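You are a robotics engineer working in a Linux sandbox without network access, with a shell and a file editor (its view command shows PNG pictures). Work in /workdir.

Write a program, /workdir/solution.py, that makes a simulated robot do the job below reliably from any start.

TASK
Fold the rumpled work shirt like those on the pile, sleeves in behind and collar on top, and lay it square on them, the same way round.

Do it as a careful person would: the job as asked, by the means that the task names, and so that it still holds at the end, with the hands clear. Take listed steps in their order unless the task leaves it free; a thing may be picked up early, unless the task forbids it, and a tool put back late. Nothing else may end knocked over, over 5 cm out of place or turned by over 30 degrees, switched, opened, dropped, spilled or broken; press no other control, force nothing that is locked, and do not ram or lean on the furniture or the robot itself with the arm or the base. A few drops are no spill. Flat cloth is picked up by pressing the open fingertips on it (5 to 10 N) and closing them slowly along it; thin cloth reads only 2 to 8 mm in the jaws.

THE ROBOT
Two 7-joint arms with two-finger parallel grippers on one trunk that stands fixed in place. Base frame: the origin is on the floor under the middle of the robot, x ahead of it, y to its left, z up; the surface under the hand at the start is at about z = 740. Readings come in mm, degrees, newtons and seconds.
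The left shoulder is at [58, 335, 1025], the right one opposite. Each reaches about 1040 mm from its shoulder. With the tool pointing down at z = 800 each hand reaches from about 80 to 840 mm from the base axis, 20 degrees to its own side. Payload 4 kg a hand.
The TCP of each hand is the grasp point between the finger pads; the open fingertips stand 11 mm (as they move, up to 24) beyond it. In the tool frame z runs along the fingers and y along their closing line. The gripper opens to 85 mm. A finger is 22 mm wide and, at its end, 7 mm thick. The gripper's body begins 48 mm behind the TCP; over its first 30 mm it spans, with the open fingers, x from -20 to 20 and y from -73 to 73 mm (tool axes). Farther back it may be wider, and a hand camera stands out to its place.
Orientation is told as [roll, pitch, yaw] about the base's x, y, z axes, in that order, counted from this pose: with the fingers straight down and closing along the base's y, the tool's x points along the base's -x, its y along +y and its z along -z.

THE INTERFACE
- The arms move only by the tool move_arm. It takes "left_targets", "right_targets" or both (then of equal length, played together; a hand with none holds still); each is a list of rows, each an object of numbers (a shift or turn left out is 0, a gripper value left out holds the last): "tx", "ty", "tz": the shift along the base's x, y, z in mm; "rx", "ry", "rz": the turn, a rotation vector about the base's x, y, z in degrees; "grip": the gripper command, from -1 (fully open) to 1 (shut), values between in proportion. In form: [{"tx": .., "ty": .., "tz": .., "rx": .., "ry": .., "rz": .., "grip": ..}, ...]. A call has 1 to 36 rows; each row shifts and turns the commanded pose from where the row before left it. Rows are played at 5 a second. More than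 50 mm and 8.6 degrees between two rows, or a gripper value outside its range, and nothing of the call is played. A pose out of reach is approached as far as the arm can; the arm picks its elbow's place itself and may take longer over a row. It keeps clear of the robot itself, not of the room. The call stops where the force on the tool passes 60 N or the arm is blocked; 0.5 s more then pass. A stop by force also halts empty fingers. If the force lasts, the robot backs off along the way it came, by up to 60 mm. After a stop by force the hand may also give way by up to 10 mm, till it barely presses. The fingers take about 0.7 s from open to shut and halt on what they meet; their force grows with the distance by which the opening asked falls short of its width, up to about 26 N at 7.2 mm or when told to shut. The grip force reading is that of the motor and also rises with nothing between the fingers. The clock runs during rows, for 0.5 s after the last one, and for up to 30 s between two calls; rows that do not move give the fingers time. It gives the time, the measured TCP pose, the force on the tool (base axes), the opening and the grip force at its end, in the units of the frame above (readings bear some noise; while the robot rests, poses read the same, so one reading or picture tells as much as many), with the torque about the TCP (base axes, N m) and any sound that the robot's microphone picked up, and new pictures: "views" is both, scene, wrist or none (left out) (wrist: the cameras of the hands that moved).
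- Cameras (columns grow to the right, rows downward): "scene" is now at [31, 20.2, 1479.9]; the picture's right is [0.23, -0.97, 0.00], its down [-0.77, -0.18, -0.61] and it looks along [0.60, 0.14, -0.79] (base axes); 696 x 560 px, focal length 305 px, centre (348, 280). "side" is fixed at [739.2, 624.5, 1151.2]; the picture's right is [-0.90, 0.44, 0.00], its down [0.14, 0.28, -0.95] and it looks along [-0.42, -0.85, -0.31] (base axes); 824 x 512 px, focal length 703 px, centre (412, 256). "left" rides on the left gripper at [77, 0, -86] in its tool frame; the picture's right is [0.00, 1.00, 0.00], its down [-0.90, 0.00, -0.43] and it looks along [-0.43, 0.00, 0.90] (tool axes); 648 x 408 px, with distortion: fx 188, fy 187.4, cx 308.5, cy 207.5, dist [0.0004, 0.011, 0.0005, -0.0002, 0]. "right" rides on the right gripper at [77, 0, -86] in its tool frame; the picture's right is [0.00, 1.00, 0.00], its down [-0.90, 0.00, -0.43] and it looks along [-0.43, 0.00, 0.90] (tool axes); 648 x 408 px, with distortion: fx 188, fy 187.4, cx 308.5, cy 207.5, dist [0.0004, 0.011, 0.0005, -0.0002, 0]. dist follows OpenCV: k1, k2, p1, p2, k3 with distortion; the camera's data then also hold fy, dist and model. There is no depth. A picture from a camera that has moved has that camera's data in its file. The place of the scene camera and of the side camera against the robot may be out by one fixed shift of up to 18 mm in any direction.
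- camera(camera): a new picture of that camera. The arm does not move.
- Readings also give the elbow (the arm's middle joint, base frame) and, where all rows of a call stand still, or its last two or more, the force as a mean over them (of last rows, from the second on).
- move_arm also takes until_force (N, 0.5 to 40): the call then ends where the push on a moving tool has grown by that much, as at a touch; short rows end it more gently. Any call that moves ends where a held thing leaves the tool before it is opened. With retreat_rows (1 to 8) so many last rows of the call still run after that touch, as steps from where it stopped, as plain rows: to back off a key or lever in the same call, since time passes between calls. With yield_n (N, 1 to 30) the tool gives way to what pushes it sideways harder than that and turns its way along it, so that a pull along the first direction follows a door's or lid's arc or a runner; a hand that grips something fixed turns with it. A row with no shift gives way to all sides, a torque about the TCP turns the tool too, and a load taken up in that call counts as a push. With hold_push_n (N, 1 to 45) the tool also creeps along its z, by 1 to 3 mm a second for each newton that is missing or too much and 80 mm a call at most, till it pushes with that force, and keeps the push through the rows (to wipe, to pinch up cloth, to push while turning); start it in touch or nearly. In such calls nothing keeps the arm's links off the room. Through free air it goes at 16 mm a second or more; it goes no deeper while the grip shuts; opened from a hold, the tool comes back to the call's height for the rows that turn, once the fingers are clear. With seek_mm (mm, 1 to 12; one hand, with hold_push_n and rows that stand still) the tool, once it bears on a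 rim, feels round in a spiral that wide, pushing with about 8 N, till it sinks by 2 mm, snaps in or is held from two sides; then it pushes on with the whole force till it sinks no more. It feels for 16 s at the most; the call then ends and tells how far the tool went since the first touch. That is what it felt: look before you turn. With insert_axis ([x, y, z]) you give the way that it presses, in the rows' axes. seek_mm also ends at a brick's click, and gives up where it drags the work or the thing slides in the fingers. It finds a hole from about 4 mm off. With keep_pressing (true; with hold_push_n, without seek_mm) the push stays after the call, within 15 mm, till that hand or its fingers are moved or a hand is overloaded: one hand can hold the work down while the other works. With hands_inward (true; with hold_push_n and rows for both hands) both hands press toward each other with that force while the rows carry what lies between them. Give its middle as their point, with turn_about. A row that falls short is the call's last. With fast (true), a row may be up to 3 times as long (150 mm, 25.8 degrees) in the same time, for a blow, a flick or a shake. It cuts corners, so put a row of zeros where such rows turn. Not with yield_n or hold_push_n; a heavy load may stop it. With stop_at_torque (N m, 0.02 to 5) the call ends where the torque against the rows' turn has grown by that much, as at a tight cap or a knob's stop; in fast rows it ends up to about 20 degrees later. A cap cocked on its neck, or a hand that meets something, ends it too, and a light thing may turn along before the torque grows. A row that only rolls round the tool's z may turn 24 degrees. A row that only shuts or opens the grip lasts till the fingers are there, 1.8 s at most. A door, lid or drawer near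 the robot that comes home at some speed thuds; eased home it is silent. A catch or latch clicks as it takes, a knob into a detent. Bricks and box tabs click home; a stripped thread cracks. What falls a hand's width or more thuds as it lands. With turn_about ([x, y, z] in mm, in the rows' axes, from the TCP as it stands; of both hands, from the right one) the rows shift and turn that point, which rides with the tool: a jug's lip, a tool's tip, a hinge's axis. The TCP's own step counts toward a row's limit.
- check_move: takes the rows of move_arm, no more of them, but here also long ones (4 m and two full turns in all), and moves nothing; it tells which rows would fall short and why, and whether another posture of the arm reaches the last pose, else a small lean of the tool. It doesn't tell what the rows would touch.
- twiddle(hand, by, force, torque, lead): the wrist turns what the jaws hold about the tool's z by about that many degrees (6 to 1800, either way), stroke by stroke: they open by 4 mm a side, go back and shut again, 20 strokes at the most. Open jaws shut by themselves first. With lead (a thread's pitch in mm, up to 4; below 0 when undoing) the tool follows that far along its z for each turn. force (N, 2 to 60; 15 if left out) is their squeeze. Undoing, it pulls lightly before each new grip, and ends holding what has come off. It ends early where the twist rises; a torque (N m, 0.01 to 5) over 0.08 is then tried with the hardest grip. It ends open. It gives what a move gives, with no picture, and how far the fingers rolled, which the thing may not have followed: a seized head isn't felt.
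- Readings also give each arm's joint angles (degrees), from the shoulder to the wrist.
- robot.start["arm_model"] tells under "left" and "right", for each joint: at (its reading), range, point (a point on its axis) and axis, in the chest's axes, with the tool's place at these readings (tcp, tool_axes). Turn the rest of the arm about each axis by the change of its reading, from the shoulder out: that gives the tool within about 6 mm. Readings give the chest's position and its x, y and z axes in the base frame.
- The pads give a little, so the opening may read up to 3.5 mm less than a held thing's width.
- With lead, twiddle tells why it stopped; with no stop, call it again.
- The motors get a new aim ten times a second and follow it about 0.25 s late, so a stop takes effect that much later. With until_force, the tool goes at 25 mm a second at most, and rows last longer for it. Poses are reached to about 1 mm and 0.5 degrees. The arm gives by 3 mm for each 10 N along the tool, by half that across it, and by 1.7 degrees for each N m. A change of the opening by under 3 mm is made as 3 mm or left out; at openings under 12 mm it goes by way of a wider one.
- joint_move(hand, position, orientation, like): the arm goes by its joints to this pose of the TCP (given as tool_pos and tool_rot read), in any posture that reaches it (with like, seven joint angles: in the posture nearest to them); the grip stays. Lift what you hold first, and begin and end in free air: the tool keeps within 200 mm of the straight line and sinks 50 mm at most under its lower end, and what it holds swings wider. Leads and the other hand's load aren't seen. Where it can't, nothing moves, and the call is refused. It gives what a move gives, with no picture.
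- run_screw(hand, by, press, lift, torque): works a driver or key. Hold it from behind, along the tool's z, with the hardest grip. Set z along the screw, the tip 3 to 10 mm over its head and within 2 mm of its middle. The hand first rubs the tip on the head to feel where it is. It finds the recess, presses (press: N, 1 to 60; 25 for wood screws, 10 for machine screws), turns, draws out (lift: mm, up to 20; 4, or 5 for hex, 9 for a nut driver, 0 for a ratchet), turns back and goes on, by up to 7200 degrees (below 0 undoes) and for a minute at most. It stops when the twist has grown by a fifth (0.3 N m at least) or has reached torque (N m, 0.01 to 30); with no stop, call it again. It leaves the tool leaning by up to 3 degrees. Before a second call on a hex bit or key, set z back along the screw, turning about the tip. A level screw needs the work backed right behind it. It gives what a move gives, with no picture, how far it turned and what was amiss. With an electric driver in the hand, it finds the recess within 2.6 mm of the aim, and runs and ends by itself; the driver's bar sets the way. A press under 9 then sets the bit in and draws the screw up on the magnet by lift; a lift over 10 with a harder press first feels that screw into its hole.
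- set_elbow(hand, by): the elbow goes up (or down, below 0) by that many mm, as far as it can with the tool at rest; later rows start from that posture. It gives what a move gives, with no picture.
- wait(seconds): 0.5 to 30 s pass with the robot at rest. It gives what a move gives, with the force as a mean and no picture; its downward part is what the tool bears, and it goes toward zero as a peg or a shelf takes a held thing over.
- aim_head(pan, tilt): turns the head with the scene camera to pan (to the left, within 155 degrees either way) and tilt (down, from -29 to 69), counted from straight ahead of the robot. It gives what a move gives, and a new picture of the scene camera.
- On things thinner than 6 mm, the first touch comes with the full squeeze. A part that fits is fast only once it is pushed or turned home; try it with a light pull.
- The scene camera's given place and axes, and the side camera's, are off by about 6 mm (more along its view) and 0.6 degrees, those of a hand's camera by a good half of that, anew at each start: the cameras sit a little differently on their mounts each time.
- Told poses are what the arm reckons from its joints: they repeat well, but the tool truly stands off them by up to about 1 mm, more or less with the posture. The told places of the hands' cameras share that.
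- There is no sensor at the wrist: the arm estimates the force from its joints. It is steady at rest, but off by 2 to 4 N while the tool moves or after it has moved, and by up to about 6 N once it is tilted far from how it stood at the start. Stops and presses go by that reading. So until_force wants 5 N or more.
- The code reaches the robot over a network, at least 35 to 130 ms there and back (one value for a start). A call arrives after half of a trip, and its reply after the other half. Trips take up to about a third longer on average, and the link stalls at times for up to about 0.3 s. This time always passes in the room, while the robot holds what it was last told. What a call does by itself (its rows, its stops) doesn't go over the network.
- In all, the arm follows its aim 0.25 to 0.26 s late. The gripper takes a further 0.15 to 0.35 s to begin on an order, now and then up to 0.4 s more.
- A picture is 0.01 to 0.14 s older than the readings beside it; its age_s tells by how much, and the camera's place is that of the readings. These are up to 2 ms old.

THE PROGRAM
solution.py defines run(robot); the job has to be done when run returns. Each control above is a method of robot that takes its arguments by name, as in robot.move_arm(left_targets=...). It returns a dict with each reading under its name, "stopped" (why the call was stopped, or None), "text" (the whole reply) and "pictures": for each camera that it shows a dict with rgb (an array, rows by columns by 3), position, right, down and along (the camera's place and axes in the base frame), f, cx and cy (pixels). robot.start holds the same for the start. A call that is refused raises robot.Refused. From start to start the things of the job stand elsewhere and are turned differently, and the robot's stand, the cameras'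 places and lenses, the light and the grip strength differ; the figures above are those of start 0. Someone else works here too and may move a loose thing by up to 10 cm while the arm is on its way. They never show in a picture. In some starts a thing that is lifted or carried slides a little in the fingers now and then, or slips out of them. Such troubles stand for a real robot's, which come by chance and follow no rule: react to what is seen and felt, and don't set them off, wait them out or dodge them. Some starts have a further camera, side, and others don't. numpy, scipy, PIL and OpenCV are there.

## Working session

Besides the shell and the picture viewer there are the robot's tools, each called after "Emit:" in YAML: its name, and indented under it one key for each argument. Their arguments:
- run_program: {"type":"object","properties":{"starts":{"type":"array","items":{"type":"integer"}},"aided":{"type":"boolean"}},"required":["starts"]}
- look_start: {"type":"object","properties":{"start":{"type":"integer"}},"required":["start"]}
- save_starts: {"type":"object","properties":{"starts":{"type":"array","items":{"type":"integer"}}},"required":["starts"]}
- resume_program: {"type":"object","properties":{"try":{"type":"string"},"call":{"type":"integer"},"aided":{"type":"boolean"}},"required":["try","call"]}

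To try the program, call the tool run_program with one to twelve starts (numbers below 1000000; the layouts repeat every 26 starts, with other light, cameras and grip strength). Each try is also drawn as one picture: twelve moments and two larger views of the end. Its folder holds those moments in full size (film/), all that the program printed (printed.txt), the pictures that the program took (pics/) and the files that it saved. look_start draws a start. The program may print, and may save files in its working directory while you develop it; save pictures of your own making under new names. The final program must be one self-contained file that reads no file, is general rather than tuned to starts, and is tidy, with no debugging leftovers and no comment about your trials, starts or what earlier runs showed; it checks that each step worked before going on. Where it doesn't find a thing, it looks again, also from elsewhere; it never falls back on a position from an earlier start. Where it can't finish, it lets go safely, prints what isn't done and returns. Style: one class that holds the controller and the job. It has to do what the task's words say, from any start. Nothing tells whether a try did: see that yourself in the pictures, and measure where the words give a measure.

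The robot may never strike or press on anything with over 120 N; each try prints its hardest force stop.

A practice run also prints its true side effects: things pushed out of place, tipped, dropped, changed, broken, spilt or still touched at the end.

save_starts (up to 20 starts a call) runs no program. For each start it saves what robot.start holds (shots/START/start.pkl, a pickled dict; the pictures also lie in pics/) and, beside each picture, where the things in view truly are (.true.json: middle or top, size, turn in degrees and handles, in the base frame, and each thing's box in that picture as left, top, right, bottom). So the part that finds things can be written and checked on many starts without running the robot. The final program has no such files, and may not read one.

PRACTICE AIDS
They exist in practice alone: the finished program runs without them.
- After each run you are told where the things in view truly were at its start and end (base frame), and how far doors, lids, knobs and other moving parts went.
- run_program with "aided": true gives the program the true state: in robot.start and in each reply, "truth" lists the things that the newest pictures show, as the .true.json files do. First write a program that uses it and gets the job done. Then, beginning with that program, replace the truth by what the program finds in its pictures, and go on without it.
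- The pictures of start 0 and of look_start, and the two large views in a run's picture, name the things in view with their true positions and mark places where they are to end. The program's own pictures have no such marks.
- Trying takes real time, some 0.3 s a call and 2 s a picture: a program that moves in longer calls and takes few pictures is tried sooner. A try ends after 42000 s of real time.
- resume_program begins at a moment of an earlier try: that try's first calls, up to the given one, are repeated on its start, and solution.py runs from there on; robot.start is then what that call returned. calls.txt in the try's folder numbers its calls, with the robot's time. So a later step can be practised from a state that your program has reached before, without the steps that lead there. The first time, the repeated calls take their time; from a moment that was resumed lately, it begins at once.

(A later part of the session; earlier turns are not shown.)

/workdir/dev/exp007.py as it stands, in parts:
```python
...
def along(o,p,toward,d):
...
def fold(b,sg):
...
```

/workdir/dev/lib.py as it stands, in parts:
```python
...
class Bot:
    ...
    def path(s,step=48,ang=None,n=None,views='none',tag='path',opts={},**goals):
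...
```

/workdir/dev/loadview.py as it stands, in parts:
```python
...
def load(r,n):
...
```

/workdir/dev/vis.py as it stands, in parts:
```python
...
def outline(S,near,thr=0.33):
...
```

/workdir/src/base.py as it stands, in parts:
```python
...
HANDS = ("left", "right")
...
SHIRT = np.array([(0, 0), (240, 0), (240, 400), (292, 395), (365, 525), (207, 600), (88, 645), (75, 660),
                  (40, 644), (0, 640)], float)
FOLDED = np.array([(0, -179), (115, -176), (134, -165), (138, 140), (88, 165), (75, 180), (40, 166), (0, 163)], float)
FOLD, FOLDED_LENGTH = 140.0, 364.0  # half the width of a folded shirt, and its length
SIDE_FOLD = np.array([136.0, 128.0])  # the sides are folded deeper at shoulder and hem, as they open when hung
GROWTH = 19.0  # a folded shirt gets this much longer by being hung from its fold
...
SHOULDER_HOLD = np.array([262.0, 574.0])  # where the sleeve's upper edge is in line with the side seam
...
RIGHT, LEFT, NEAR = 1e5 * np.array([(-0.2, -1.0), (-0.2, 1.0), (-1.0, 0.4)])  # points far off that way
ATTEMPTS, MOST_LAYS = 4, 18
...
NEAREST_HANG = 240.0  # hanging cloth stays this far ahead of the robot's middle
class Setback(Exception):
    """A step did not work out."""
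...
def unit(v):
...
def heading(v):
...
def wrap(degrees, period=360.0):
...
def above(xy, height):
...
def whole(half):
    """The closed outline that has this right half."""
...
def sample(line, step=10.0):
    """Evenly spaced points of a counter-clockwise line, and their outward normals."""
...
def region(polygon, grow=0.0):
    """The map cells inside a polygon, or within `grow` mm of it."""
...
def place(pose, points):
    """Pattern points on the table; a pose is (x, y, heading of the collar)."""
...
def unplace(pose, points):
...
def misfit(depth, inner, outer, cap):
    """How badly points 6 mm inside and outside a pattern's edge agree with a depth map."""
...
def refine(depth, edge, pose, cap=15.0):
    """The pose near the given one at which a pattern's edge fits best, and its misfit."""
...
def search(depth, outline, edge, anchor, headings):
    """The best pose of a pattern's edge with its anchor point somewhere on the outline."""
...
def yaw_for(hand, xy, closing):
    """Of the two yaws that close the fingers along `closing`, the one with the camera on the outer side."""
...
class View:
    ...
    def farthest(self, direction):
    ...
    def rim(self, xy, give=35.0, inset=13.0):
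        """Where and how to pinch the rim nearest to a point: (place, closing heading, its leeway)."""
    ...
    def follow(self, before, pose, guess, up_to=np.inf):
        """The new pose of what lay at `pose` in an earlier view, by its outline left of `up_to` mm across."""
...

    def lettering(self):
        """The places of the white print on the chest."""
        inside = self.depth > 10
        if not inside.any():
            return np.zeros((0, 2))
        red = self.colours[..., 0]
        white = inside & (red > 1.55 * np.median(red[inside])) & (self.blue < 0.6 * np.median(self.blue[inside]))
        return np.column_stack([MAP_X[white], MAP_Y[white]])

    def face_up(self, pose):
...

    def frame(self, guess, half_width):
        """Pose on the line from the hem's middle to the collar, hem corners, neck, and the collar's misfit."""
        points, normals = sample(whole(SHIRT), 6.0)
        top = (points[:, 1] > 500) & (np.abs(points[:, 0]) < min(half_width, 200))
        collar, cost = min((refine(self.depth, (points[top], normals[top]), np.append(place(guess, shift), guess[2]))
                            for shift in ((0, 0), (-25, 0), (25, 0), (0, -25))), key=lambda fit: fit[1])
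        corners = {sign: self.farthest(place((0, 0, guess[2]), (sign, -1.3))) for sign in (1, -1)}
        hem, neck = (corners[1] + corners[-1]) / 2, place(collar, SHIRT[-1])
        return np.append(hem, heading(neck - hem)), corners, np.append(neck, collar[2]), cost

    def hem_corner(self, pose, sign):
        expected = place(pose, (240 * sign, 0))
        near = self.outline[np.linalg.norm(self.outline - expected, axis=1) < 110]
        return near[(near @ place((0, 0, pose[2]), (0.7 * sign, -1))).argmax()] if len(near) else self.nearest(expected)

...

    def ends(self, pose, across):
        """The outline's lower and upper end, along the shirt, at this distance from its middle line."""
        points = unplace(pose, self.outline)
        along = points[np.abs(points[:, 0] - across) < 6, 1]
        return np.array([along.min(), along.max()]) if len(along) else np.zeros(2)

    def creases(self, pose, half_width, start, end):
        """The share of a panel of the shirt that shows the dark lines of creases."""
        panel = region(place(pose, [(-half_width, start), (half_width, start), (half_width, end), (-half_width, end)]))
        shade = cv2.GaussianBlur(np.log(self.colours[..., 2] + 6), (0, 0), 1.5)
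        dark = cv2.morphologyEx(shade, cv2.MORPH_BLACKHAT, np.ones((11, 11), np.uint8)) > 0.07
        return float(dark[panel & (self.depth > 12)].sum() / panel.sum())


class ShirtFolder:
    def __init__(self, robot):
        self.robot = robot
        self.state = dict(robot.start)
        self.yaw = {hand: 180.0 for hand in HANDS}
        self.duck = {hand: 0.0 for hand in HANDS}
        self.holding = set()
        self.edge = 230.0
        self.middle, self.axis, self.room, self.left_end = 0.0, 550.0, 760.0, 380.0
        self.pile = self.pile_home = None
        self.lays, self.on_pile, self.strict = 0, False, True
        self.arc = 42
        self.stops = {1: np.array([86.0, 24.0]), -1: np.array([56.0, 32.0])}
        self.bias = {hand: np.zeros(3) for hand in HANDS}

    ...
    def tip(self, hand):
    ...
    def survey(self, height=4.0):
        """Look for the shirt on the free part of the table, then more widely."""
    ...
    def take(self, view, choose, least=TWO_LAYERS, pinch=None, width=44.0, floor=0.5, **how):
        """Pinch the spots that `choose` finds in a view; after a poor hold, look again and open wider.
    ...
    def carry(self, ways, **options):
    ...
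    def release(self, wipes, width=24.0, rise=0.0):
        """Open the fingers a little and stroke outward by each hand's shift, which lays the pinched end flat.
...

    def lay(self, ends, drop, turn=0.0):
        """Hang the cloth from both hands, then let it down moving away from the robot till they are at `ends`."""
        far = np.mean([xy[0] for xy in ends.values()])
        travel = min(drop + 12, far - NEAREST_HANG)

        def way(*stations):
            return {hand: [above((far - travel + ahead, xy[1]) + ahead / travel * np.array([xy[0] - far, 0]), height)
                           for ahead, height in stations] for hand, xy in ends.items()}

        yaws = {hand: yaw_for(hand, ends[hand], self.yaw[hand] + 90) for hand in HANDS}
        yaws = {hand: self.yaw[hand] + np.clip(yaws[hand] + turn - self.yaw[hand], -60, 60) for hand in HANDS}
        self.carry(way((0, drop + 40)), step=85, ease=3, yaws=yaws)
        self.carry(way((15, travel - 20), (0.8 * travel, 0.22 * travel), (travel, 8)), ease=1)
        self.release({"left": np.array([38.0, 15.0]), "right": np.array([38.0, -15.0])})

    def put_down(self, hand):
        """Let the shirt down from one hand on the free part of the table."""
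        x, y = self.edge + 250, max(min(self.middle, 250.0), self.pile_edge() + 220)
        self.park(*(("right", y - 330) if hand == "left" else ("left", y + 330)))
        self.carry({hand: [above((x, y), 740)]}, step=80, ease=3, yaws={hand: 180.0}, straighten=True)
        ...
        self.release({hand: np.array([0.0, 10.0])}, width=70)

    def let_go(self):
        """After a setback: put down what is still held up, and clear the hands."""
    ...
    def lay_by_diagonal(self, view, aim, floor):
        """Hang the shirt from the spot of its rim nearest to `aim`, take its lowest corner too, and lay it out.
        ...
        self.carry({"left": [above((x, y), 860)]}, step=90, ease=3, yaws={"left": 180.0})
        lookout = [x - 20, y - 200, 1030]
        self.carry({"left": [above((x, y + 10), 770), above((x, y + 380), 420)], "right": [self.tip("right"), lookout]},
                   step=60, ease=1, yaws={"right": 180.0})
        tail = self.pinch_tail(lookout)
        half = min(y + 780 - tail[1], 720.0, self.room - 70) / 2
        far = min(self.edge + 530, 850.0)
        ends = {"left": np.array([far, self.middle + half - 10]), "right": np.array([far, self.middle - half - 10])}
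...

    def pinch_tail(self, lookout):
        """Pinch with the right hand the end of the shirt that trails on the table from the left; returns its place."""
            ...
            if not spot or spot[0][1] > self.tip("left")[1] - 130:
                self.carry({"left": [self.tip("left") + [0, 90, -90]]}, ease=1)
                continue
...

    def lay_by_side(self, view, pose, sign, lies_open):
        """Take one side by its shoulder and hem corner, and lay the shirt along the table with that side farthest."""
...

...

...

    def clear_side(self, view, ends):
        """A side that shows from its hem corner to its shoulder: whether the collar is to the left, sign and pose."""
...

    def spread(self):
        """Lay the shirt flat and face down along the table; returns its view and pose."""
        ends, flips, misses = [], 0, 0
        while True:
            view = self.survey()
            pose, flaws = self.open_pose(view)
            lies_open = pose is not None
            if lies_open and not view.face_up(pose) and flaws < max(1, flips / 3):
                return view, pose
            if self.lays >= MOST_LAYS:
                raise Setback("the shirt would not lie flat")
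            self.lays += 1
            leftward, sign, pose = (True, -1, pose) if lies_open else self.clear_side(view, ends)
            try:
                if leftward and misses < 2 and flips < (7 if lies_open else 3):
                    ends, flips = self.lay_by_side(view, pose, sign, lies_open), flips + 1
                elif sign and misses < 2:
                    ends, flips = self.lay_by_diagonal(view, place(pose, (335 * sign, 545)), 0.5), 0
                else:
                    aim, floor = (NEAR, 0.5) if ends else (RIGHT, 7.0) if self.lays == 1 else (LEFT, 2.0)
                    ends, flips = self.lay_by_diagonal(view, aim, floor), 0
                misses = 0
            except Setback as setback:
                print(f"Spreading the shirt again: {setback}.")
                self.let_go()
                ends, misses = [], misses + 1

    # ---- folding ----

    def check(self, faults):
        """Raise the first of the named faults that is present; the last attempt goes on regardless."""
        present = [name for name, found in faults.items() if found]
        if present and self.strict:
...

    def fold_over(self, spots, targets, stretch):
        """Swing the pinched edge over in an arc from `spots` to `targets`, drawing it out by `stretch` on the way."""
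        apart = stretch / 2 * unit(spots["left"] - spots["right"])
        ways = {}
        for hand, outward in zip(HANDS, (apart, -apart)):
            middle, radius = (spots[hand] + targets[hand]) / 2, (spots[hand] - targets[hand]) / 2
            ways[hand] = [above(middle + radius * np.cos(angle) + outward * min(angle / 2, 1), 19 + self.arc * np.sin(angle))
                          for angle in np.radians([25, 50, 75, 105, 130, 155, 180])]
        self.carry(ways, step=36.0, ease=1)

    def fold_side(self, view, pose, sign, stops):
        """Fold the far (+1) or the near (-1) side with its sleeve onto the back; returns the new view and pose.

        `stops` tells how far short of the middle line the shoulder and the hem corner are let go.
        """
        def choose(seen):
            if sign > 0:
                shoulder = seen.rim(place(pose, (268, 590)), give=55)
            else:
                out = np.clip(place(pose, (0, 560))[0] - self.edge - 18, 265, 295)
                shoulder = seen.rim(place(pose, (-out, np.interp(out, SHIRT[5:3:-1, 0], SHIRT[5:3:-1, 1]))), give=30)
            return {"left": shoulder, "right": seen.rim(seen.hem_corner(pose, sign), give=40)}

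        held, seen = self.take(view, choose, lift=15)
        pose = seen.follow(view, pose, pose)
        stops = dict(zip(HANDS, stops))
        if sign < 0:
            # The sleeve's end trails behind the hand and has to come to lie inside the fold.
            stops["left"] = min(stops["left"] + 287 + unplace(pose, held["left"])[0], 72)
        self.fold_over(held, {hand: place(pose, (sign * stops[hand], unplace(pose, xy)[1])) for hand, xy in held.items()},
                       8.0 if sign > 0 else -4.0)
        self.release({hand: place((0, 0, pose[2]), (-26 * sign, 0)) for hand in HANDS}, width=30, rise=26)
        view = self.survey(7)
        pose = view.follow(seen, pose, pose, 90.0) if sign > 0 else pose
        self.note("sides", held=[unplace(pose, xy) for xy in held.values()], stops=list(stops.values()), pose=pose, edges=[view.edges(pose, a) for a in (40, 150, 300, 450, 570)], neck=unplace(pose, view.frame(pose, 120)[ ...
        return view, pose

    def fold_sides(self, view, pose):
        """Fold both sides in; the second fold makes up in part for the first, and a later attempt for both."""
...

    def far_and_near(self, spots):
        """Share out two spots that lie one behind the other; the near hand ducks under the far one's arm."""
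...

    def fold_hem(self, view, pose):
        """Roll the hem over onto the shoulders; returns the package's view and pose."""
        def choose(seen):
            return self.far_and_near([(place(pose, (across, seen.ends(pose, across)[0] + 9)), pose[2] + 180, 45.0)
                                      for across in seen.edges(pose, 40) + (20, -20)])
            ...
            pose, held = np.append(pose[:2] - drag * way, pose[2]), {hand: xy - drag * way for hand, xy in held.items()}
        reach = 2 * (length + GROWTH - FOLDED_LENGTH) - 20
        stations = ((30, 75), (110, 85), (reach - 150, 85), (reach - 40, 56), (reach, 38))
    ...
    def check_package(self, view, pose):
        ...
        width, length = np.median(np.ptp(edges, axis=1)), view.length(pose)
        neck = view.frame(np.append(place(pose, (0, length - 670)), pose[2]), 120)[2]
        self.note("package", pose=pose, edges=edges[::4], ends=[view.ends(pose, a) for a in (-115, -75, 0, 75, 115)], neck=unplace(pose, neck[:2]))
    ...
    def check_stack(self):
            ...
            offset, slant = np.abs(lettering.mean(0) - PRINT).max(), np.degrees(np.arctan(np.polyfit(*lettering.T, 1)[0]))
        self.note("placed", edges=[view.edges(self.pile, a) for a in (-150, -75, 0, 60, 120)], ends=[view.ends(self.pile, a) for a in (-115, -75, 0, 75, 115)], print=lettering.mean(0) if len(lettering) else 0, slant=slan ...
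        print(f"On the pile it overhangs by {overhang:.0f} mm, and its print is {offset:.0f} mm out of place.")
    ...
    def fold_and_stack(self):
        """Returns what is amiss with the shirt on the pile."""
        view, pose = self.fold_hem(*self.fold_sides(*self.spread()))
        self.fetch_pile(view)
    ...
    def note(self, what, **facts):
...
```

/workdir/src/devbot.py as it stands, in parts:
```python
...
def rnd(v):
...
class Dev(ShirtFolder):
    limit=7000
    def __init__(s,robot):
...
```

```bash
cd /workdir && cp src/base.py dev/base_022.py && python - <<'E'
import re
p='src/base.py'; s=open(p).read()
def rep(a,b,n=1):
    global s
    assert s.count(a)==n,(a,s.count(a)); s=s.replace(a,b)
def between(a,b,new):
    global s
    i=s.index(a); j=s.index(b,i); s=s[:i]+new+s[j:]
rep("140.0, 364.0","140.0, 368.0")
rep("SIDE_FOLD = np.array([136.0, 128.0])","SIDE_FOLD = np.array([133.0, 129.0])")
rep("""        self.arc = 42
        self.stops = {1: np.array([86.0, 24.0]), -1: np.array([56.0, 32.0])}
""","""        self.variant = 1
        self.turn_back = np.array([165.0, 148.0])  # how far shoulder and hem go back for the far fold
        self.stops = np.array([58.0, 60.0])  # how far short of the middle line they stop in the near fold
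""")
# frame
between("    def frame(self, guess, half_width):","    def hem_corner",'''    def frame(self, guess, left=120.0):
        """Pose on the line from the hem's middle to the collar, hem corners, neck, and the collar's misfit.

        The shoulder line is matched for `left` mm to the left of the collar's middle.
        """
        points, normals = sample(whole(SHIRT), 6.0)
        top = (points[:, 1] > 500) & (points[:, 0] > -left) & (points[:, 0] < 120)
        collar, cost = min((refine(self.depth, (points[top], normals[top]), np.append(place(guess, shift), guess[2]))
                            for shift in ((0, 0), (-25, 0), (25, 0), (0, -25))), key=lambda fit: fit[1])
        corners = {sign: self.farthest(place((0, 0, guess[2]), (sign, -1.3))) for sign in (1, -1)}
        hem, neck = (corners[1] + corners[-1]) / 2, place(collar, SHIRT[-1])
        return np.append(hem, heading(neck - hem)), corners, np.append(neck, collar[2]), cost

''')
s=s.replace("view.frame(pose, 120)","view.frame(pose)").replace("pose[2]), 120)[2]","pose[2]))[2]")
rep('''    def ends(self, pose, across):''','''    def excess(self, pose, sign):
        """How far the fold of the right (+1) or left (-1) side lies outside its place, at the shoulder and the hem."""
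        edges = np.array([[self.edges(pose, along) for along in stations] for stations in ((400, 460, 520), (60, 130, 200))])
        return sign * edges[..., int(sign > 0)].mean(1) - SIDE_FOLD

    def ends(self, pose, across):''')
between("    def lay(self, ends, drop, turn=0.0):","    def put_down",'''    def lay(self, ends, drop, turn=0.0, turn_back=None):
        """Hang the cloth from both hands, then let it down moving away from the robot till they are at `ends`.

        With `turn_back`, each hand then comes back by so much, which folds the held side in.
        """
        far = np.mean([xy[0] for xy in ends.values()])
        travel = min(drop + 12, far - NEAREST_HANG)

        def way(*stations):
            return {hand: [above((far - travel + ahead, xy[1]) + ahead / travel * np.array([xy[0] - far, 0]), height)
                           for ahead, height in stations] for hand, xy in ends.items()}

        yaws = {hand: yaw_for(hand, ends[hand], self.yaw[hand] + 90) for hand in HANDS}
        yaws = {hand: self.yaw[hand] + np.clip(yaws[hand] + turn - self.yaw[hand], -60, 60) for hand in HANDS}
        self.carry(way((0, drop + 40)), step=85, ease=3, yaws=yaws)
        descent = (15, travel - 20), (0.8 * travel, 0.22 * travel)
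        if turn_back is None:
            self.carry(way(*descent, (travel, 8)), ease=1)
            self.release({"left": np.array([38.0, 15.0]), "right": np.array([38.0, -15.0])})
            return
        targets = {hand: ends[hand] - (back, 0) for hand, back in zip(HANDS, turn_back)}
        if self.variant == 1:
            self.carry(way(*descent, (travel, 16)), ease=1)
            self.fold_over(ends, targets, 0.0)
        else:
            self.carry(way(*descent, (travel - 45, 85)), ease=1)
            self.carry({hand: [above((ends[hand] - (45, 0) + xy) / 2, 62), above(xy, 16)] for hand, xy in targets.items()}, step=36, ease=1)
        self.release({"left": np.array([-16.0, 8.0]), "right": np.array([-16.0, -8.0])})

''')
rep('''        lookout = [x - 20, y - 200, 1030]
        self.carry({"left": [above((x, y + 10), 770), above((x, y + 380), 420)], "right": [self.tip("right"), lookout]},
                   step=60, ease=1, yaws={"right": 180.0})
        tail = self.pinch_tail(lookout)
        half = min(y + 780 - tail[1], 720.0, self.room - 70) / 2
''','''        lookout = [x - 20, y - 90, 1030]
        self.carry({"left": [above((x, y + ahead), height) for ahead, height in ((90, 750), (300, 640), (460, 550), (540, 430))],
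                    "right": [self.tip("right")] * 3 + [lookout]}, step=60, ease=1, yaws={"right": 180.0})
        tail = self.pinch_tail(lookout)
        half = min(y + 830 - tail[1], 720.0, self.room - 70) / 2
        self.note("tail", y=y, tail=tail, half=half)
''')
rep('''self.carry({"left": [self.tip("left") + [0, 90, -90]]}, ease=1)''','''self.carry({"left": [self.tip("left") + [0, 40, -110]]}, ease=1)''')
between("    def lay_by_side(self","    def clear_side",'''    def lay_by_side(self, view, pose, sign, lies_open, fold):
        """Take one side by its shoulder and hem corner, and lay the shirt along the table with that side farthest."""
        def choose(seen):
            return {"left": seen.rim(place(pose, SHOULDER_HOLD * [sign, 1]), give=30),
                    "right": seen.rim(seen.hem_corner(pose, sign), give=40)}

        held, _ = self.take(view, choose)
        between = held["left"] - held["right"]
        span = np.clip(np.linalg.norm(between) + 6, 562, 580) if lies_open else 550.0
        hem = self.middle - 330
        ends = {"left": np.array([self.axis + 208, hem + span]), "right": np.array([self.axis + 208, hem])}
        self.note("lay", held=[unplace(pose, xy) for xy in held.values()], span=span, fold=fold, back=self.turn_back)
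        self.lay(ends, SHIRT[:, 0].max() + SHOULDER_HOLD[0] - 10, wrap(90 - heading(between)) / 2, self.turn_back if fold else None)
        return [ends["right"] + [30, -15]]

    def open_pose(self, view):
        """The shirt's pose if its near half lies open with the collar to the left, else None; and its flaws, under 1 if flat."""
        points, normals = sample(whole(SHIRT))
        body = (points[:, 0] > -241) & (points[:, 0] < 110)
        guess = search(view.depth, view.outline, (points[body], normals[body]), np.zeros(2), range(66, 120, 6))[0]
        _, corners, neck, cost = view.frame(guess, 200)
        hem = corners[-1] + 238 * unit(corners[1] - corners[-1])
        pose = np.append(hem, heading(neck[:2] - hem))
        length, skew = np.linalg.norm(neck[:2] - pose[:2]), abs(wrap(neck[2] - pose[2]))
        slant = abs(wrap(heading(corners[-1] - corners[1]) - 90 - pose[2]))
        near, far = np.min([view.edges(pose, along) * (-1, 1) for along in (40, 200, 330)], axis=0)
        creases = view.creases(pose, (-FOLD, 0 if far < 190 else FOLD), (30, 600))
        self.note("flat?", pose=pose, collar=cost, length=length, skew=skew, hem=slant, near=near, far=far, up=view.face_up(pose), creases=creases, excess=view.excess(pose, 1))
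        if cost > 7 or not 590 < length < 690 or max(skew, slant) > 16 or near < 185 or far < 80:
            return None, np.inf
        return pose, max(cost / 6, abs(length - 650) / 30, skew / 9, slant / 8, (240 - near) / 25, creases / 0.055)

''')
between("    def spread(self):","    # ---- folding ----",'''    def spread(self):
        """Lay the shirt flat and face down along the table, its far side folded in; returns its view and pose."""
        ends, flips, misses, folded = [], 0, 0, False
        while True:
            view = self.survey()
            pose, flaws = self.open_pose(view)
            lies_open = pose is not None
            if lies_open and folded:
                excess = view.excess(pose, 1)
                self.turn_back += np.clip(excess, -25, 25)
                if max(flaws, np.abs(excess).max() / 20) < max(1, flips / 4):
                    return view, pose
            if self.lays >= MOST_LAYS:
                raise Setback("the shirt would not lie flat")
            self.lays += 1
            folded = lies_open and view.face_up(pose)
            leftward, sign, pose = (True, -1, pose) if lies_open else self.clear_side(view, ends)
            try:
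                if leftward and misses < 2 and flips < (8 if lies_open else 3):
                    ends, flips = self.lay_by_side(view, pose, sign, lies_open, folded), flips + 1
                elif sign and misses < 2:
                    ends, flips, folded = self.lay_by_diagonal(view, place(pose, (335 * sign, 545)), 0.5), 0, False
                else:
                    aim, floor = (NEAR, 0.5) if ends else (RIGHT, 7.0) if self.lays == 1 else (LEFT, 2.0)
                    ends, flips, folded = self.lay_by_diagonal(view, aim, floor), 0, False
                misses = 0
            except Setback as setback:
                print(f"Spreading the shirt again: {setback}.")
                self.let_go()
                ends, misses, folded = [], misses + 1, False

''')
between("    def fold_over(self","    def far_and_near",'''    def fold_over(self, spots, targets, stretch):
        """Swing the pinched edge over in an arc from `spots` to `targets`, drawing it out by `stretch` on the way."""
        apart = stretch / 2 * unit(spots["left"] - spots["right"])
        ways = {}
        for hand, outward in zip(HANDS, (apart, -apart)):
            middle, radius = (spots[hand] + targets[hand]) / 2, (spots[hand] - targets[hand]) / 2
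            ways[hand] = [above(middle + radius * np.cos(angle) + outward * min(angle / 2, 1),
                                14 + 0.8 * np.linalg.norm(radius) * np.sin(angle))
                          for angle in np.radians([25, 50, 75, 105, 130, 155, 180])]
        self.carry(ways, step=36.0, ease=1)

    def fold_side(self, view, pose):
        """Fold the near side with its sleeve onto the back, making up in part for the far side's fold."""
        def choose(seen):
            out = np.clip(place(pose, (0, 560))[0] - self.edge - 18, 265, 295)
            return {"left": seen.rim(place(pose, (-out, np.interp(out, SHIRT[5:3:-1, 0], SHIRT[5:3:-1, 1]))), give=30),
                    "right": seen.rim(seen.hem_corner(pose, -1), give=40)}

        excess = np.clip(view.excess(pose, 1), -24, 24)
        held, seen = self.take(view, choose, lift=15)
        pose = seen.follow(view, pose, pose)
        stops = dict(zip(HANDS, self.stops - excess))
        # The sleeve's end trails behind the hand and has to come to lie inside the fold.
        stops["left"] = min(stops["left"] + 287 + unplace(pose, held["left"])[0], 72)
        self.fold_over(held, {hand: place(pose, (-stops[hand], unplace(pose, xy)[1])) for hand, xy in held.items()}, -4.0)
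        self.release({hand: place((0, 0, pose[2]), (wipe, 0)) for hand, wipe in (("left", 36), ("right", 50))})
        view = self.survey(7)
        error = view.excess(pose, -1) + excess / 2
        self.stops -= np.clip(error, -25, 25)
        self.note("sides", held=[unplace(pose, xy) for xy in held.values()], stops=list(stops.values()), pose=pose, error=error, edges=[view.edges(pose, a) for a in (40, 150, 300, 450, 570)], neck=unplace(pose, view.frame(pose)[2][:2]))
        widths = [np.ptp(view.edges(pose, along)) for along in range(300, 541, 40)]
        self.check({"the near side is not folded straight": np.abs(error).max() > 30,
                    "the sides are not folded straight": max(abs(np.mean(widths) - 272) / 26, np.ptp(widths) / 45) > 1})
        return view, pose

''')
rep("self.fold_hem(*self.fold_sides(*self.spread()))","self.fold_hem(*self.fold_side(*self.spread()))")
rep("pose[2] + 180, 45.0)","pose[2] + 180, 60.0)")
rep('''    def creases(self, pose, half_width, start, end):''','''    def creases(self, pose, across, along):''')
rep('''region(place(pose, [(-half_width, start), (half_width, start), (half_width, end), (-half_width, end)]))''','''region(place(pose, [(across[i], along[j]) for i, j in ((0, 0), (1, 0), (1, 1), (0, 1))]))''')
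rep("view.creases(self.pile, 110, -150, 90)","view.creases(self.pile, (-110, 110), (-150, 90))")
rep("reach = 2 * (length + GROWTH - FOLDED_LENGTH) - 20","reach = 2 * (length + GROWTH - FOLDED_LENGTH) - 28")
open(p,'w').write(s)
E
grep -n "follow(" src/base.py; cat dev/mock2.py; cat dev/loadview.py
```

```text
291:    def follow(self, before, pose, guess, up_to=np.inf):
937:        pose = seen.follow(view, pose, pose)
1070:                self.pile = self.view_pile(PILE_TOP + 5).follow(before, pose, self.pile)
"""kinematic dry run of the job with drawn shirt states: reach, joint limits, clearance between arms"""
import sys,os; sys.path[:0]=['/workdir/dev','/workdir/src','/workdir']
from mock import Mock,kin
from devbot import *
import solution
from dry import *
def segd(a,b,c,d):
    t=np.linspace(0,1,8)[:,None]; return np.linalg.norm((a+(b-a)*t)[:,None]-(c+(d-c)*t)[None],axis=-1).min()
class M(Mock):
    def caps(s,h):
        p,R,P,_=s.arm[h].fk(s.q[h]); f=lambda *v:p+R@np.array(v,float); g=22+s.st[h+'_width']*.4
        return [(P[1],P[3],50),(P[3],P[5],46),(P[5],f(0,0,-120),46),(f(0,-g,-65),f(0,g,-65),22),(f(77,-10,-90),f(77,10,-90),22),(f(0,0,-50),f(0,0,10),14)]
    def move_arm(s,left_targets=None,right_targets=None,**kw):
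        n=len(left_targets or right_targets); assert n<=36; text=''; best=(1e9,)
        for k in range(n):
            r=super().move_arm(left_targets and left_targets[k:k+1],right_targets and right_targets[k:k+1],**kw); s.st['t']-=.6
            if r['text'] and not text: text=f'row {k} '+r['text']
            A,B=s.caps('left'),s.caps('right')
            best=min(best,min((segd(a[0],a[1],b[0],b[1])-a[2]-b[2],k,i,j) for i,a in enumerate(A) for j,b in enumerate(B)))
        if best[0]<45: text+=f'CLOSE {best[0]:.0f} {best[1:]}\n'
        j7=max(abs(s.q[h][k]) for h in s.q for k in(0,2,4,6))
        if j7>150: text+=f'CLOSE j7 {j7:.0f}\n'
        return s.out(.6,text)
for i in (map(int,sys.argv[1:]) if sys.argv[1:] else LAY):
    d=f'/tmp/mock_start{i}'; os.makedirs(d,exist_ok=True); os.chdir(d)
    if os.path.exists('log.txt'): os.remove('log.txt')
    m=M(i); b=D(m); b.setup(i)
    solution.job(b,solution.V.get(i,{})); print('==',i,'t',round(m.st['t']),'middle',round(b.middle),flush=True); os.system("grep -E 'reach|CLOSE|SETB' log.txt | sed 's/ w[0-9.]* / /g; s/ F0//g' | cut -c1-230")
import sys,pickle,re,numpy as np
sys.path.insert(0,'/workdir/src')
from base import *
def load(r,n):
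    d=np.load(f'/workdir/runs/{r}/view{int(n):03d}.npz'); return View(d['c'].astype(np.float32),d['b'].astype(np.float32),d['o'])
def notes(r,what):
    cur=0
    for l in open(f'/workdir/runs/{r}/log.txt'):
        m=re.match(r'#(\d+)',l)
        if m: cur=int(m.group(1))
        if l.strip().startswith('>> '+what):
            yield cur,{k:eval(v) for k,v in re.findall(r'(\w+)=(\[.*?\](?= \w+=|$)|[-\d.]+)',l.strip())}
```

```bash
cd /workdir && python - <<'E'
p='src/base.py'; s=open(p).read()
a=s.index("    def follow(self, before"); b=s.index("    def lettering")
s=s[:a]+'''    def follow(self, before, pose, guess):
        """The new pose of what lay at `pose` in an earlier view, by its outline."""
        return refine(self.depth, sample(unplace(pose, before.outline[::8])), guess)[0]

'''+s[b:]
open(p,'w').write(s)
E
grep -n "turn_back\|variant" src/base.py; cat dev/dry.py; cat > /tmp/t1.py <<'E'
import sys; sys.path[:0]=['/workdir/dev','/workdir/src']
from loadview import *
from devbot import rnd
class B(ShirtFolder):
    def __init__(s): pass
    def note(s,w,**k): print('   ',*[f'{a}={rnd(b)}' for a,b in k.items()])
b=B()
for r,n in [('021_start1',72),('021_start1',79),('021_start1',120),('021_start11',64),('021_start11',72),('021_start18',98),('021_start18',109),('021_start21',72),('021_start21',80)]:
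    print(r,n); p,f=b.open_pose(load(r,n)); print('    ->',p is not None,round(f,2))
E
python /tmp/t1.py
```

```text
379:        self.variant = 1
380:        self.turn_back = np.array([165.0, 148.0])  # how far shoulder and hem go back for the far fold
726:    def lay(self, ends, drop, turn=0.0, turn_back=None):
729:        With `turn_back`, each hand then comes back by so much, which folds the held side in.
742:        if turn_back is None:
746:        targets = {hand: ends[hand] - (back, 0) for hand, back in zip(HANDS, turn_back)}
747:        if self.variant == 1:
842:        self.note("lay", held=[unplace(pose, xy) for xy in held.values()], span=span, fold=fold, back=self.turn_back)
843:        self.lay(ends, SHIRT[:, 0].max() + SHOULDER_HOLD[0] - 10, wrap(90 - heading(between)) / 2, self.turn_back if fold else None)
884:                self.turn_back += np.clip(excess, -25, 25)
import sys; sys.path[:0]=['/workdir/src']
from devbot import *
import base,os
LAY={1:(322,392,(676,-653,8)),3:(362,442,(688,-643,-11)),6:(270,242,(572,-747,16)),8:(220,392,(534,-698,17)),10:(270,940,(540,-139,7)),18:(322,880,(599,-58,-2)),22:(366,342,(640,-737,-10)),21:(268,342,(624,-582,14)),5:(220,792,(503,-158,-16)),11:(220,442,(457,-483,10)),25:(270,742,(573,-236,22)),20:(318,292,(612,-725,-8))}
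class D(Dev):
    def draw(s,poly,text=None):
        m=region(poly); c=np.full(m.shape+(3,),110,np.float32); c[m]=(55,95,150); b=m*np.float32(1)
        if text is not None:
            t=region(text); c[t]=200; b[t]=0
        return View(c,b,outlines(m,100)[0])
    def survey(s,*a):
        s.scan({"left": s.middle + 210, "right": s.middle - 210}); s.k+=1; P=(s.axis,s.middle-332,90); S=whole(SHIRT); x=s.edge+270
        box=lambda x0,x1,y0,y1:[(x0,y0),(x1,y0),(x1,y1),(x0,y1)]
        if s.k<=2: return s.draw(np.array([(x,s.middle-90)+125*toward(a) for a in range(0,360,20)]))
        if s.k==3:
            far=min(s.edge+530,850); h=np.array([far,s.middle-360]); p=np.array([0,0,139.]); p[:2]=h-place(p,(-240,0))
            return s.draw(place(p,np.vstack([SHIRT[1:]*[-1,1],SHIRT[:4:-1],[(300,480)]])))
        S[:,0]=np.minimum(S[:,0],255)
        if s.k==4: return s.draw(place(P,S),place(P,box(-60,60,460,480)))
        if s.k==6: S[:,0]=np.minimum(S[:,0],np.where(S[:,1]<10,120,FOLD))
        if s.k>=7: w=np.where((S[:,1]<10)&(s.k==7),118,FOLD); S[:,0]=np.clip(S[:,0],-w,w)
        if s.k==8:
            S[:,1]=np.maximum(S[:,1],316); e=place(s.pile,whole(FOLDED))[:,1].max()
            P=(s.axis,min(s.middle-332,max(300,e+375)-620),90)
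        return s.draw(place(P,S))
    def find_workspace(s): s.scan({"left": 290, "right": -290}); s.locate_pile()
    def shirt_in(s,c,b): x,y=s.edge+310,min(s.middle-170,170)+130; return s.draw(np.array([(x,y),(x-60,y+300),(x+60,y+300)]))
    def view_pile(s,*a):
        y=s.pile[1]
        s.park("left",y+560)
        s.scan({"right": max(y, -640.0)}); return s.draw(place(s.pile,whole(FOLDED)),place(s.pile,[(-60,0),(60,0),(60,20),(-60,20)]))
    def dump(s,v): pass
    def check_hold(s): pass
    def hold(s): return 8
    def call(s,control,**k):
        if 'views' in k: k['views']='none'
        if control=='camera': return {'pictures':{'right':None}}
        r=dict(super().call(control,**k)); r['pictures']={'left':None,'right':None}
        s.log('        J',*[np.round(s.state[h+'_joint angles']).astype(int).tolist() for h in HANDS],'swivel',*[round(s.swivel(h)) for h in HANDS])
        open('texts.txt','a').write(f"#{s.n}\n{r['text']}\n")
        return r
    def setup(b,i):
        base.top_view=lambda *a:(0,MAP_X*0)
        b.k=0; b.edge,left,pile=LAY[i]; b.pile=np.array(pile,float)
        right=place(b.pile,whole(FOLDED))[:,1].max()+8; b.room=left-right
        b.middle=float(np.clip(100,min(right+380,(left+right)/2),max(left-380,(left+right)/2))); b.axis=float(max(b.edge+305,595)); b.want=int(os.environ.get('C',1))
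021_start1 72
    pose=[612.0, -324.0, 89.9] collar=1.8 length=655.7 skew=3.1 hem=1.1 near=242.1 far=221.3 up=0.0 creases=0.023 excess=[93.3, 102.1]
    -> True 0.41
021_start1 79
    pose=[618.0, -329.5, 90.5] collar=2.2 length=661.2 skew=2.6 hem=0.851 near=242.3 far=88.4 up=0.0 creases=0.018 excess=[-28.4, -32.5]
    -> True 0.37
021_start1 120
    pose=[649.9, -307.9, 90.7] collar=1.4 length=667.1 skew=0.507 hem=2.1 near=238.1 far=90.6 up=0.0 creases=0.001 excess=[-21.5, -31.3]
    -> True 0.57
021_start11 64
    pose=[580.0, -278.9, 90.1] collar=0.91 length=663.5 skew=0.521 hem=0.612 near=241.5 far=220.8 up=0.0 creases=0.0 excess=[99.4, 98.0]
    -> True 0.45
021_start11 72
    pose=[584.0, -277.3, 90.5] collar=0.864 length=661.6 skew=0.355 hem=0.106 near=242.2 far=124.4 up=0.0 creases=0.0 excess=[5.3, 2.9]
    -> True 0.39
021_start18 98
    pose=[624.0, 148.0, 89.9] collar=1.8 length=655.3 skew=2.1 hem=0.14 near=240.1 far=233.2 up=0.0 creases=0.002 excess=[102.6, 105.4]
    -> True 0.29
021_start18 109
    pose=[632.0, 146.7, 89.9] collar=1.5 length=658.7 skew=1.3 hem=0.192 near=240.1 far=119.9 up=0.0 creases=0.006 excess=[-4.7, -5.3]
    -> True 0.29
021_start21 72
    pose=[591.9, -368.0, 87.6] collar=1.4 length=656.5 skew=2.0 hem=0.98 near=242.9 far=222.4 up=0.0 creases=0.004 excess=[91.1, 97.9]
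    -> True 0.24
021_start21 80
    pose=[595.9, -367.7, 88.1] collar=1.5 length=655.6 skew=2.1 hem=0.076 near=243.0 far=137.0 up=0.0 creases=0.0 excess=[11.2, 11.7]
    -> True 0.25
```

```bash
cd /workdir && sed -i 's/view.creases(pose, (-FOLD, 0 if far < 190 else FOLD), (30, 600))/view.creases(pose, (-FOLD, 0), (30, 600))/' src/base.py && sed -i 's/s.k+=1; P=/s.k+=1+(s.k==4); P=/; s/min(s.middle-170,170)+130/min(s.middle-170,170)+190/' dev/dry.py && cat > solution.py <<'E'
import sys; sys.path.insert(0,'/workdir/src')
from devbot import *
V={1:dict(variant=1),8:dict(variant=2),11:dict(variant=2),21:dict(variant=1),12:dict(variant=1),6:dict(variant=2)}
def job(b,v={}):
    b.__dict__.update(v)
    try: b.run()
    except Quit: pass
def run(robot):
    job(Dev(robot),V[int(os.getcwd().split('start')[-1])%26])
E
(timeout 550 python dev/mock2.py 1 6 10 > /tmp/m1.txt 2>&1 & timeout 550 python dev/mock2.py 8 22 18 > /tmp/m2.txt 2>&1; wait); cat /tmp/m1.txt /tmp/m2.txt | cut -c1-220; grep -h PRINT /tmp/mock_start{1,6,10,8,22,18}/log.txt
```

```text
== 1 t 272 middle 12
#79 [159.6|2] fold_hem<fold_and_stack(15) L[527, 244, 778] t8 j3,7:-15,18 R[727, 243, 778] t31 j3,7:9,-37  CLOSE 25 (14, 4, 2)
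#80 [161.2|2] release<fold_hem(5) L[521, 271, 868] t7 j3,7:-20,25 R[733, 271, 868] t37 j3,7:9,-38  CLOSE 24 (4, 4, 2)
#81 [163.0|2] scan<survey(6) L[708, 222, 1075] t13 j3,7:-8,-13 R[707, -198, 1075] t13 j3,7:11,-10  CLOSE 35 (0, 4, 2)
== 6 t 263 middle -138
#95 [185.0|2] approach<pinch_layers(5) L[670, -141, 843] t24 j3,7:7,-32 R[469, -161, 847] t14 j3,7:-24,3  CLOSE 10 (4, 2, 4)
#97 [188.4|2] pinch_layers<take(4) L[712, -137, 747] t24 j3,7:7,-31 R[479, -138, 746] t14 j3,7:-4,29  CLOSE 24 (0, 2, 4)
#98 [189.8|2] pinch_layers<take(4) L[719, -120, 752] t36 j3,7:17,-43 R[473, -121, 749] t26 j3,7:-22,43  CLOSE -3 (2, 1, 2)
#99 [193.4|3] stack<fold_and_stack(15) L[718, -61, 1097] t28 j3,7:-6,-12 R[473, -62, 1097] t16 j3,7:26,-7  CLOSE 27 (0, 1, 2)
#102 [203.4|3] release<stack(5) L[375, -394, 889] t17 j3,7:6,-122 R[442, -631, 889] t0 j3,7:21,150  CLOSE j7 150
#103 [205.4|3] park<view_pile(7) L[439, 94, 1075] t0 j3,7:-3,-32 R[442, -631, 889] t0 j3,7:21,150  CLOSE j7 150
== 10 t 222 middle 403
#75 [151.6|2] fold_hem<fold_and_stack(9) L[693, -208, 810] t22 j3,7:3,-39 R[493, -208, 810] t5 j3,7:-3,27  CLOSE 39 (8, 2, 4)
#76 [154.8|2] fold_hem<fold_and_stack(13) L[694, 335, 778] t0 j3,7:1,1 R[495, 334, 778] t34 j3,7:1,-10  CLOSE 45 (0, 2, 4)
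== 8 t 262 middle 12
#78 [156.8|2] fold_hem<fold_and_stack(15) L[495, 244, 778] t5 j3,7:-26,6 R[695, 243, 778] t26 j3,7:5,-40  CLOSE 31 (14, 4, 2)
#79 [158.4|2] release<fold_hem(5) L[489, 272, 868] t4 j3,7:-35,16 R[701, 271, 868] t33 j3,7:5,-41  CLOSE 28 (4, 4, 2)
#80 [160.2|2] scan<survey(6) L[651, 222, 1075] t2 j3,7:-22,-17 R[650, -198, 1075] t2 j3,7:4,-12  CLOSE 34 (0, 4, 2)
#102 [204.6|3] release<stack(5) L[336, -441, 889] t23 j3,7:6,-123 R[406, -676, 889] t0 j3,7:20,150  CLOSE j7 150
#103 [206.6|3] park<view_pile(7) L[440, 50, 1075] t0 j3,7:-3,-37 R[406, -676, 889] t0 j3,7:20,150  CLOSE j7 150
== 22 t 273 middle -38
#80 [161.6|2] fold_hem<fold_and_stack(15) L[571, 194, 778] t13 j3,7:-25,-1 R[771, 194, 778] t31 j3,7:4,-35  CLOSE 28 (14, 4, 2)
#81 [163.2|2] release<fold_hem(5) L[565, 222, 868] t12 j3,7:-34,9 R[777, 222, 868] t37 j3,7:5,-36  CLOSE 25 (4, 4, 2)
#82 [165.0|2] scan<survey(6) L[732, 172, 1075] t18 j3,7:-22,-22 R[732, -248, 1075] t18 j3,7:5,-7  CLOSE 36 (0, 4, 2)
#99 [196.0|2] approach<pinch_layers(6) L[746, -41, 843] t24 j3,7:7,-21 R[528, -67, 844] t22 j3,7:-11,4  CLOSE 44 (5, 2, 4)
#101 [198.8|3] pinch_layers<take(4) L[795, -21, 751] t34 j3,7:16,-31 R[549, -21, 751] t30 j3,7:-31,15  CLOSE 34 (2, 1, 2)
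== 18 t 222 middle 470
PRINT The folded shirt measures 280 by 342 mm.
PRINT On the pile it overhangs by -2 mm, and its print is 6 mm out of place.
PRINT The shirt lies folded on the pile.
PRINT The folded shirt measures 280 by 342 mm.
PRINT On the pile it overhangs by -2 mm, and its print is 6 mm out of place.
PRINT The shirt lies folded on the pile.
PRINT The folded shirt measures 280 by 342 mm.
PRINT On the pile it overhangs by -1 mm, and its print is 6 mm out of place.
PRINT The shirt lies folded on the pile.
PRINT The folded shirt measures 280 by 342 mm.
PRINT On the pile it overhangs by -1 mm, and its print is 6 mm out of place.
PRINT The shirt lies folded on the pile.
PRINT The folded shirt measures 280 by 342 mm.
PRINT On the pile it overhangs by -1 mm, and its print is 6 mm out of place.
PRINT The shirt lies folded on the pile.
PRINT The folded shirt measures 280 by 342 mm.
PRINT On the pile it overhangs by -1 mm, and its print is 7 mm out of place.
PRINT The shirt lies folded on the pile.
```

```bash
cd /workdir && sed -i 's/limit=7000/limit=6000/' src/devbot.py && cp src/base.py dev/base_023.py
```

```text
(no output)
```

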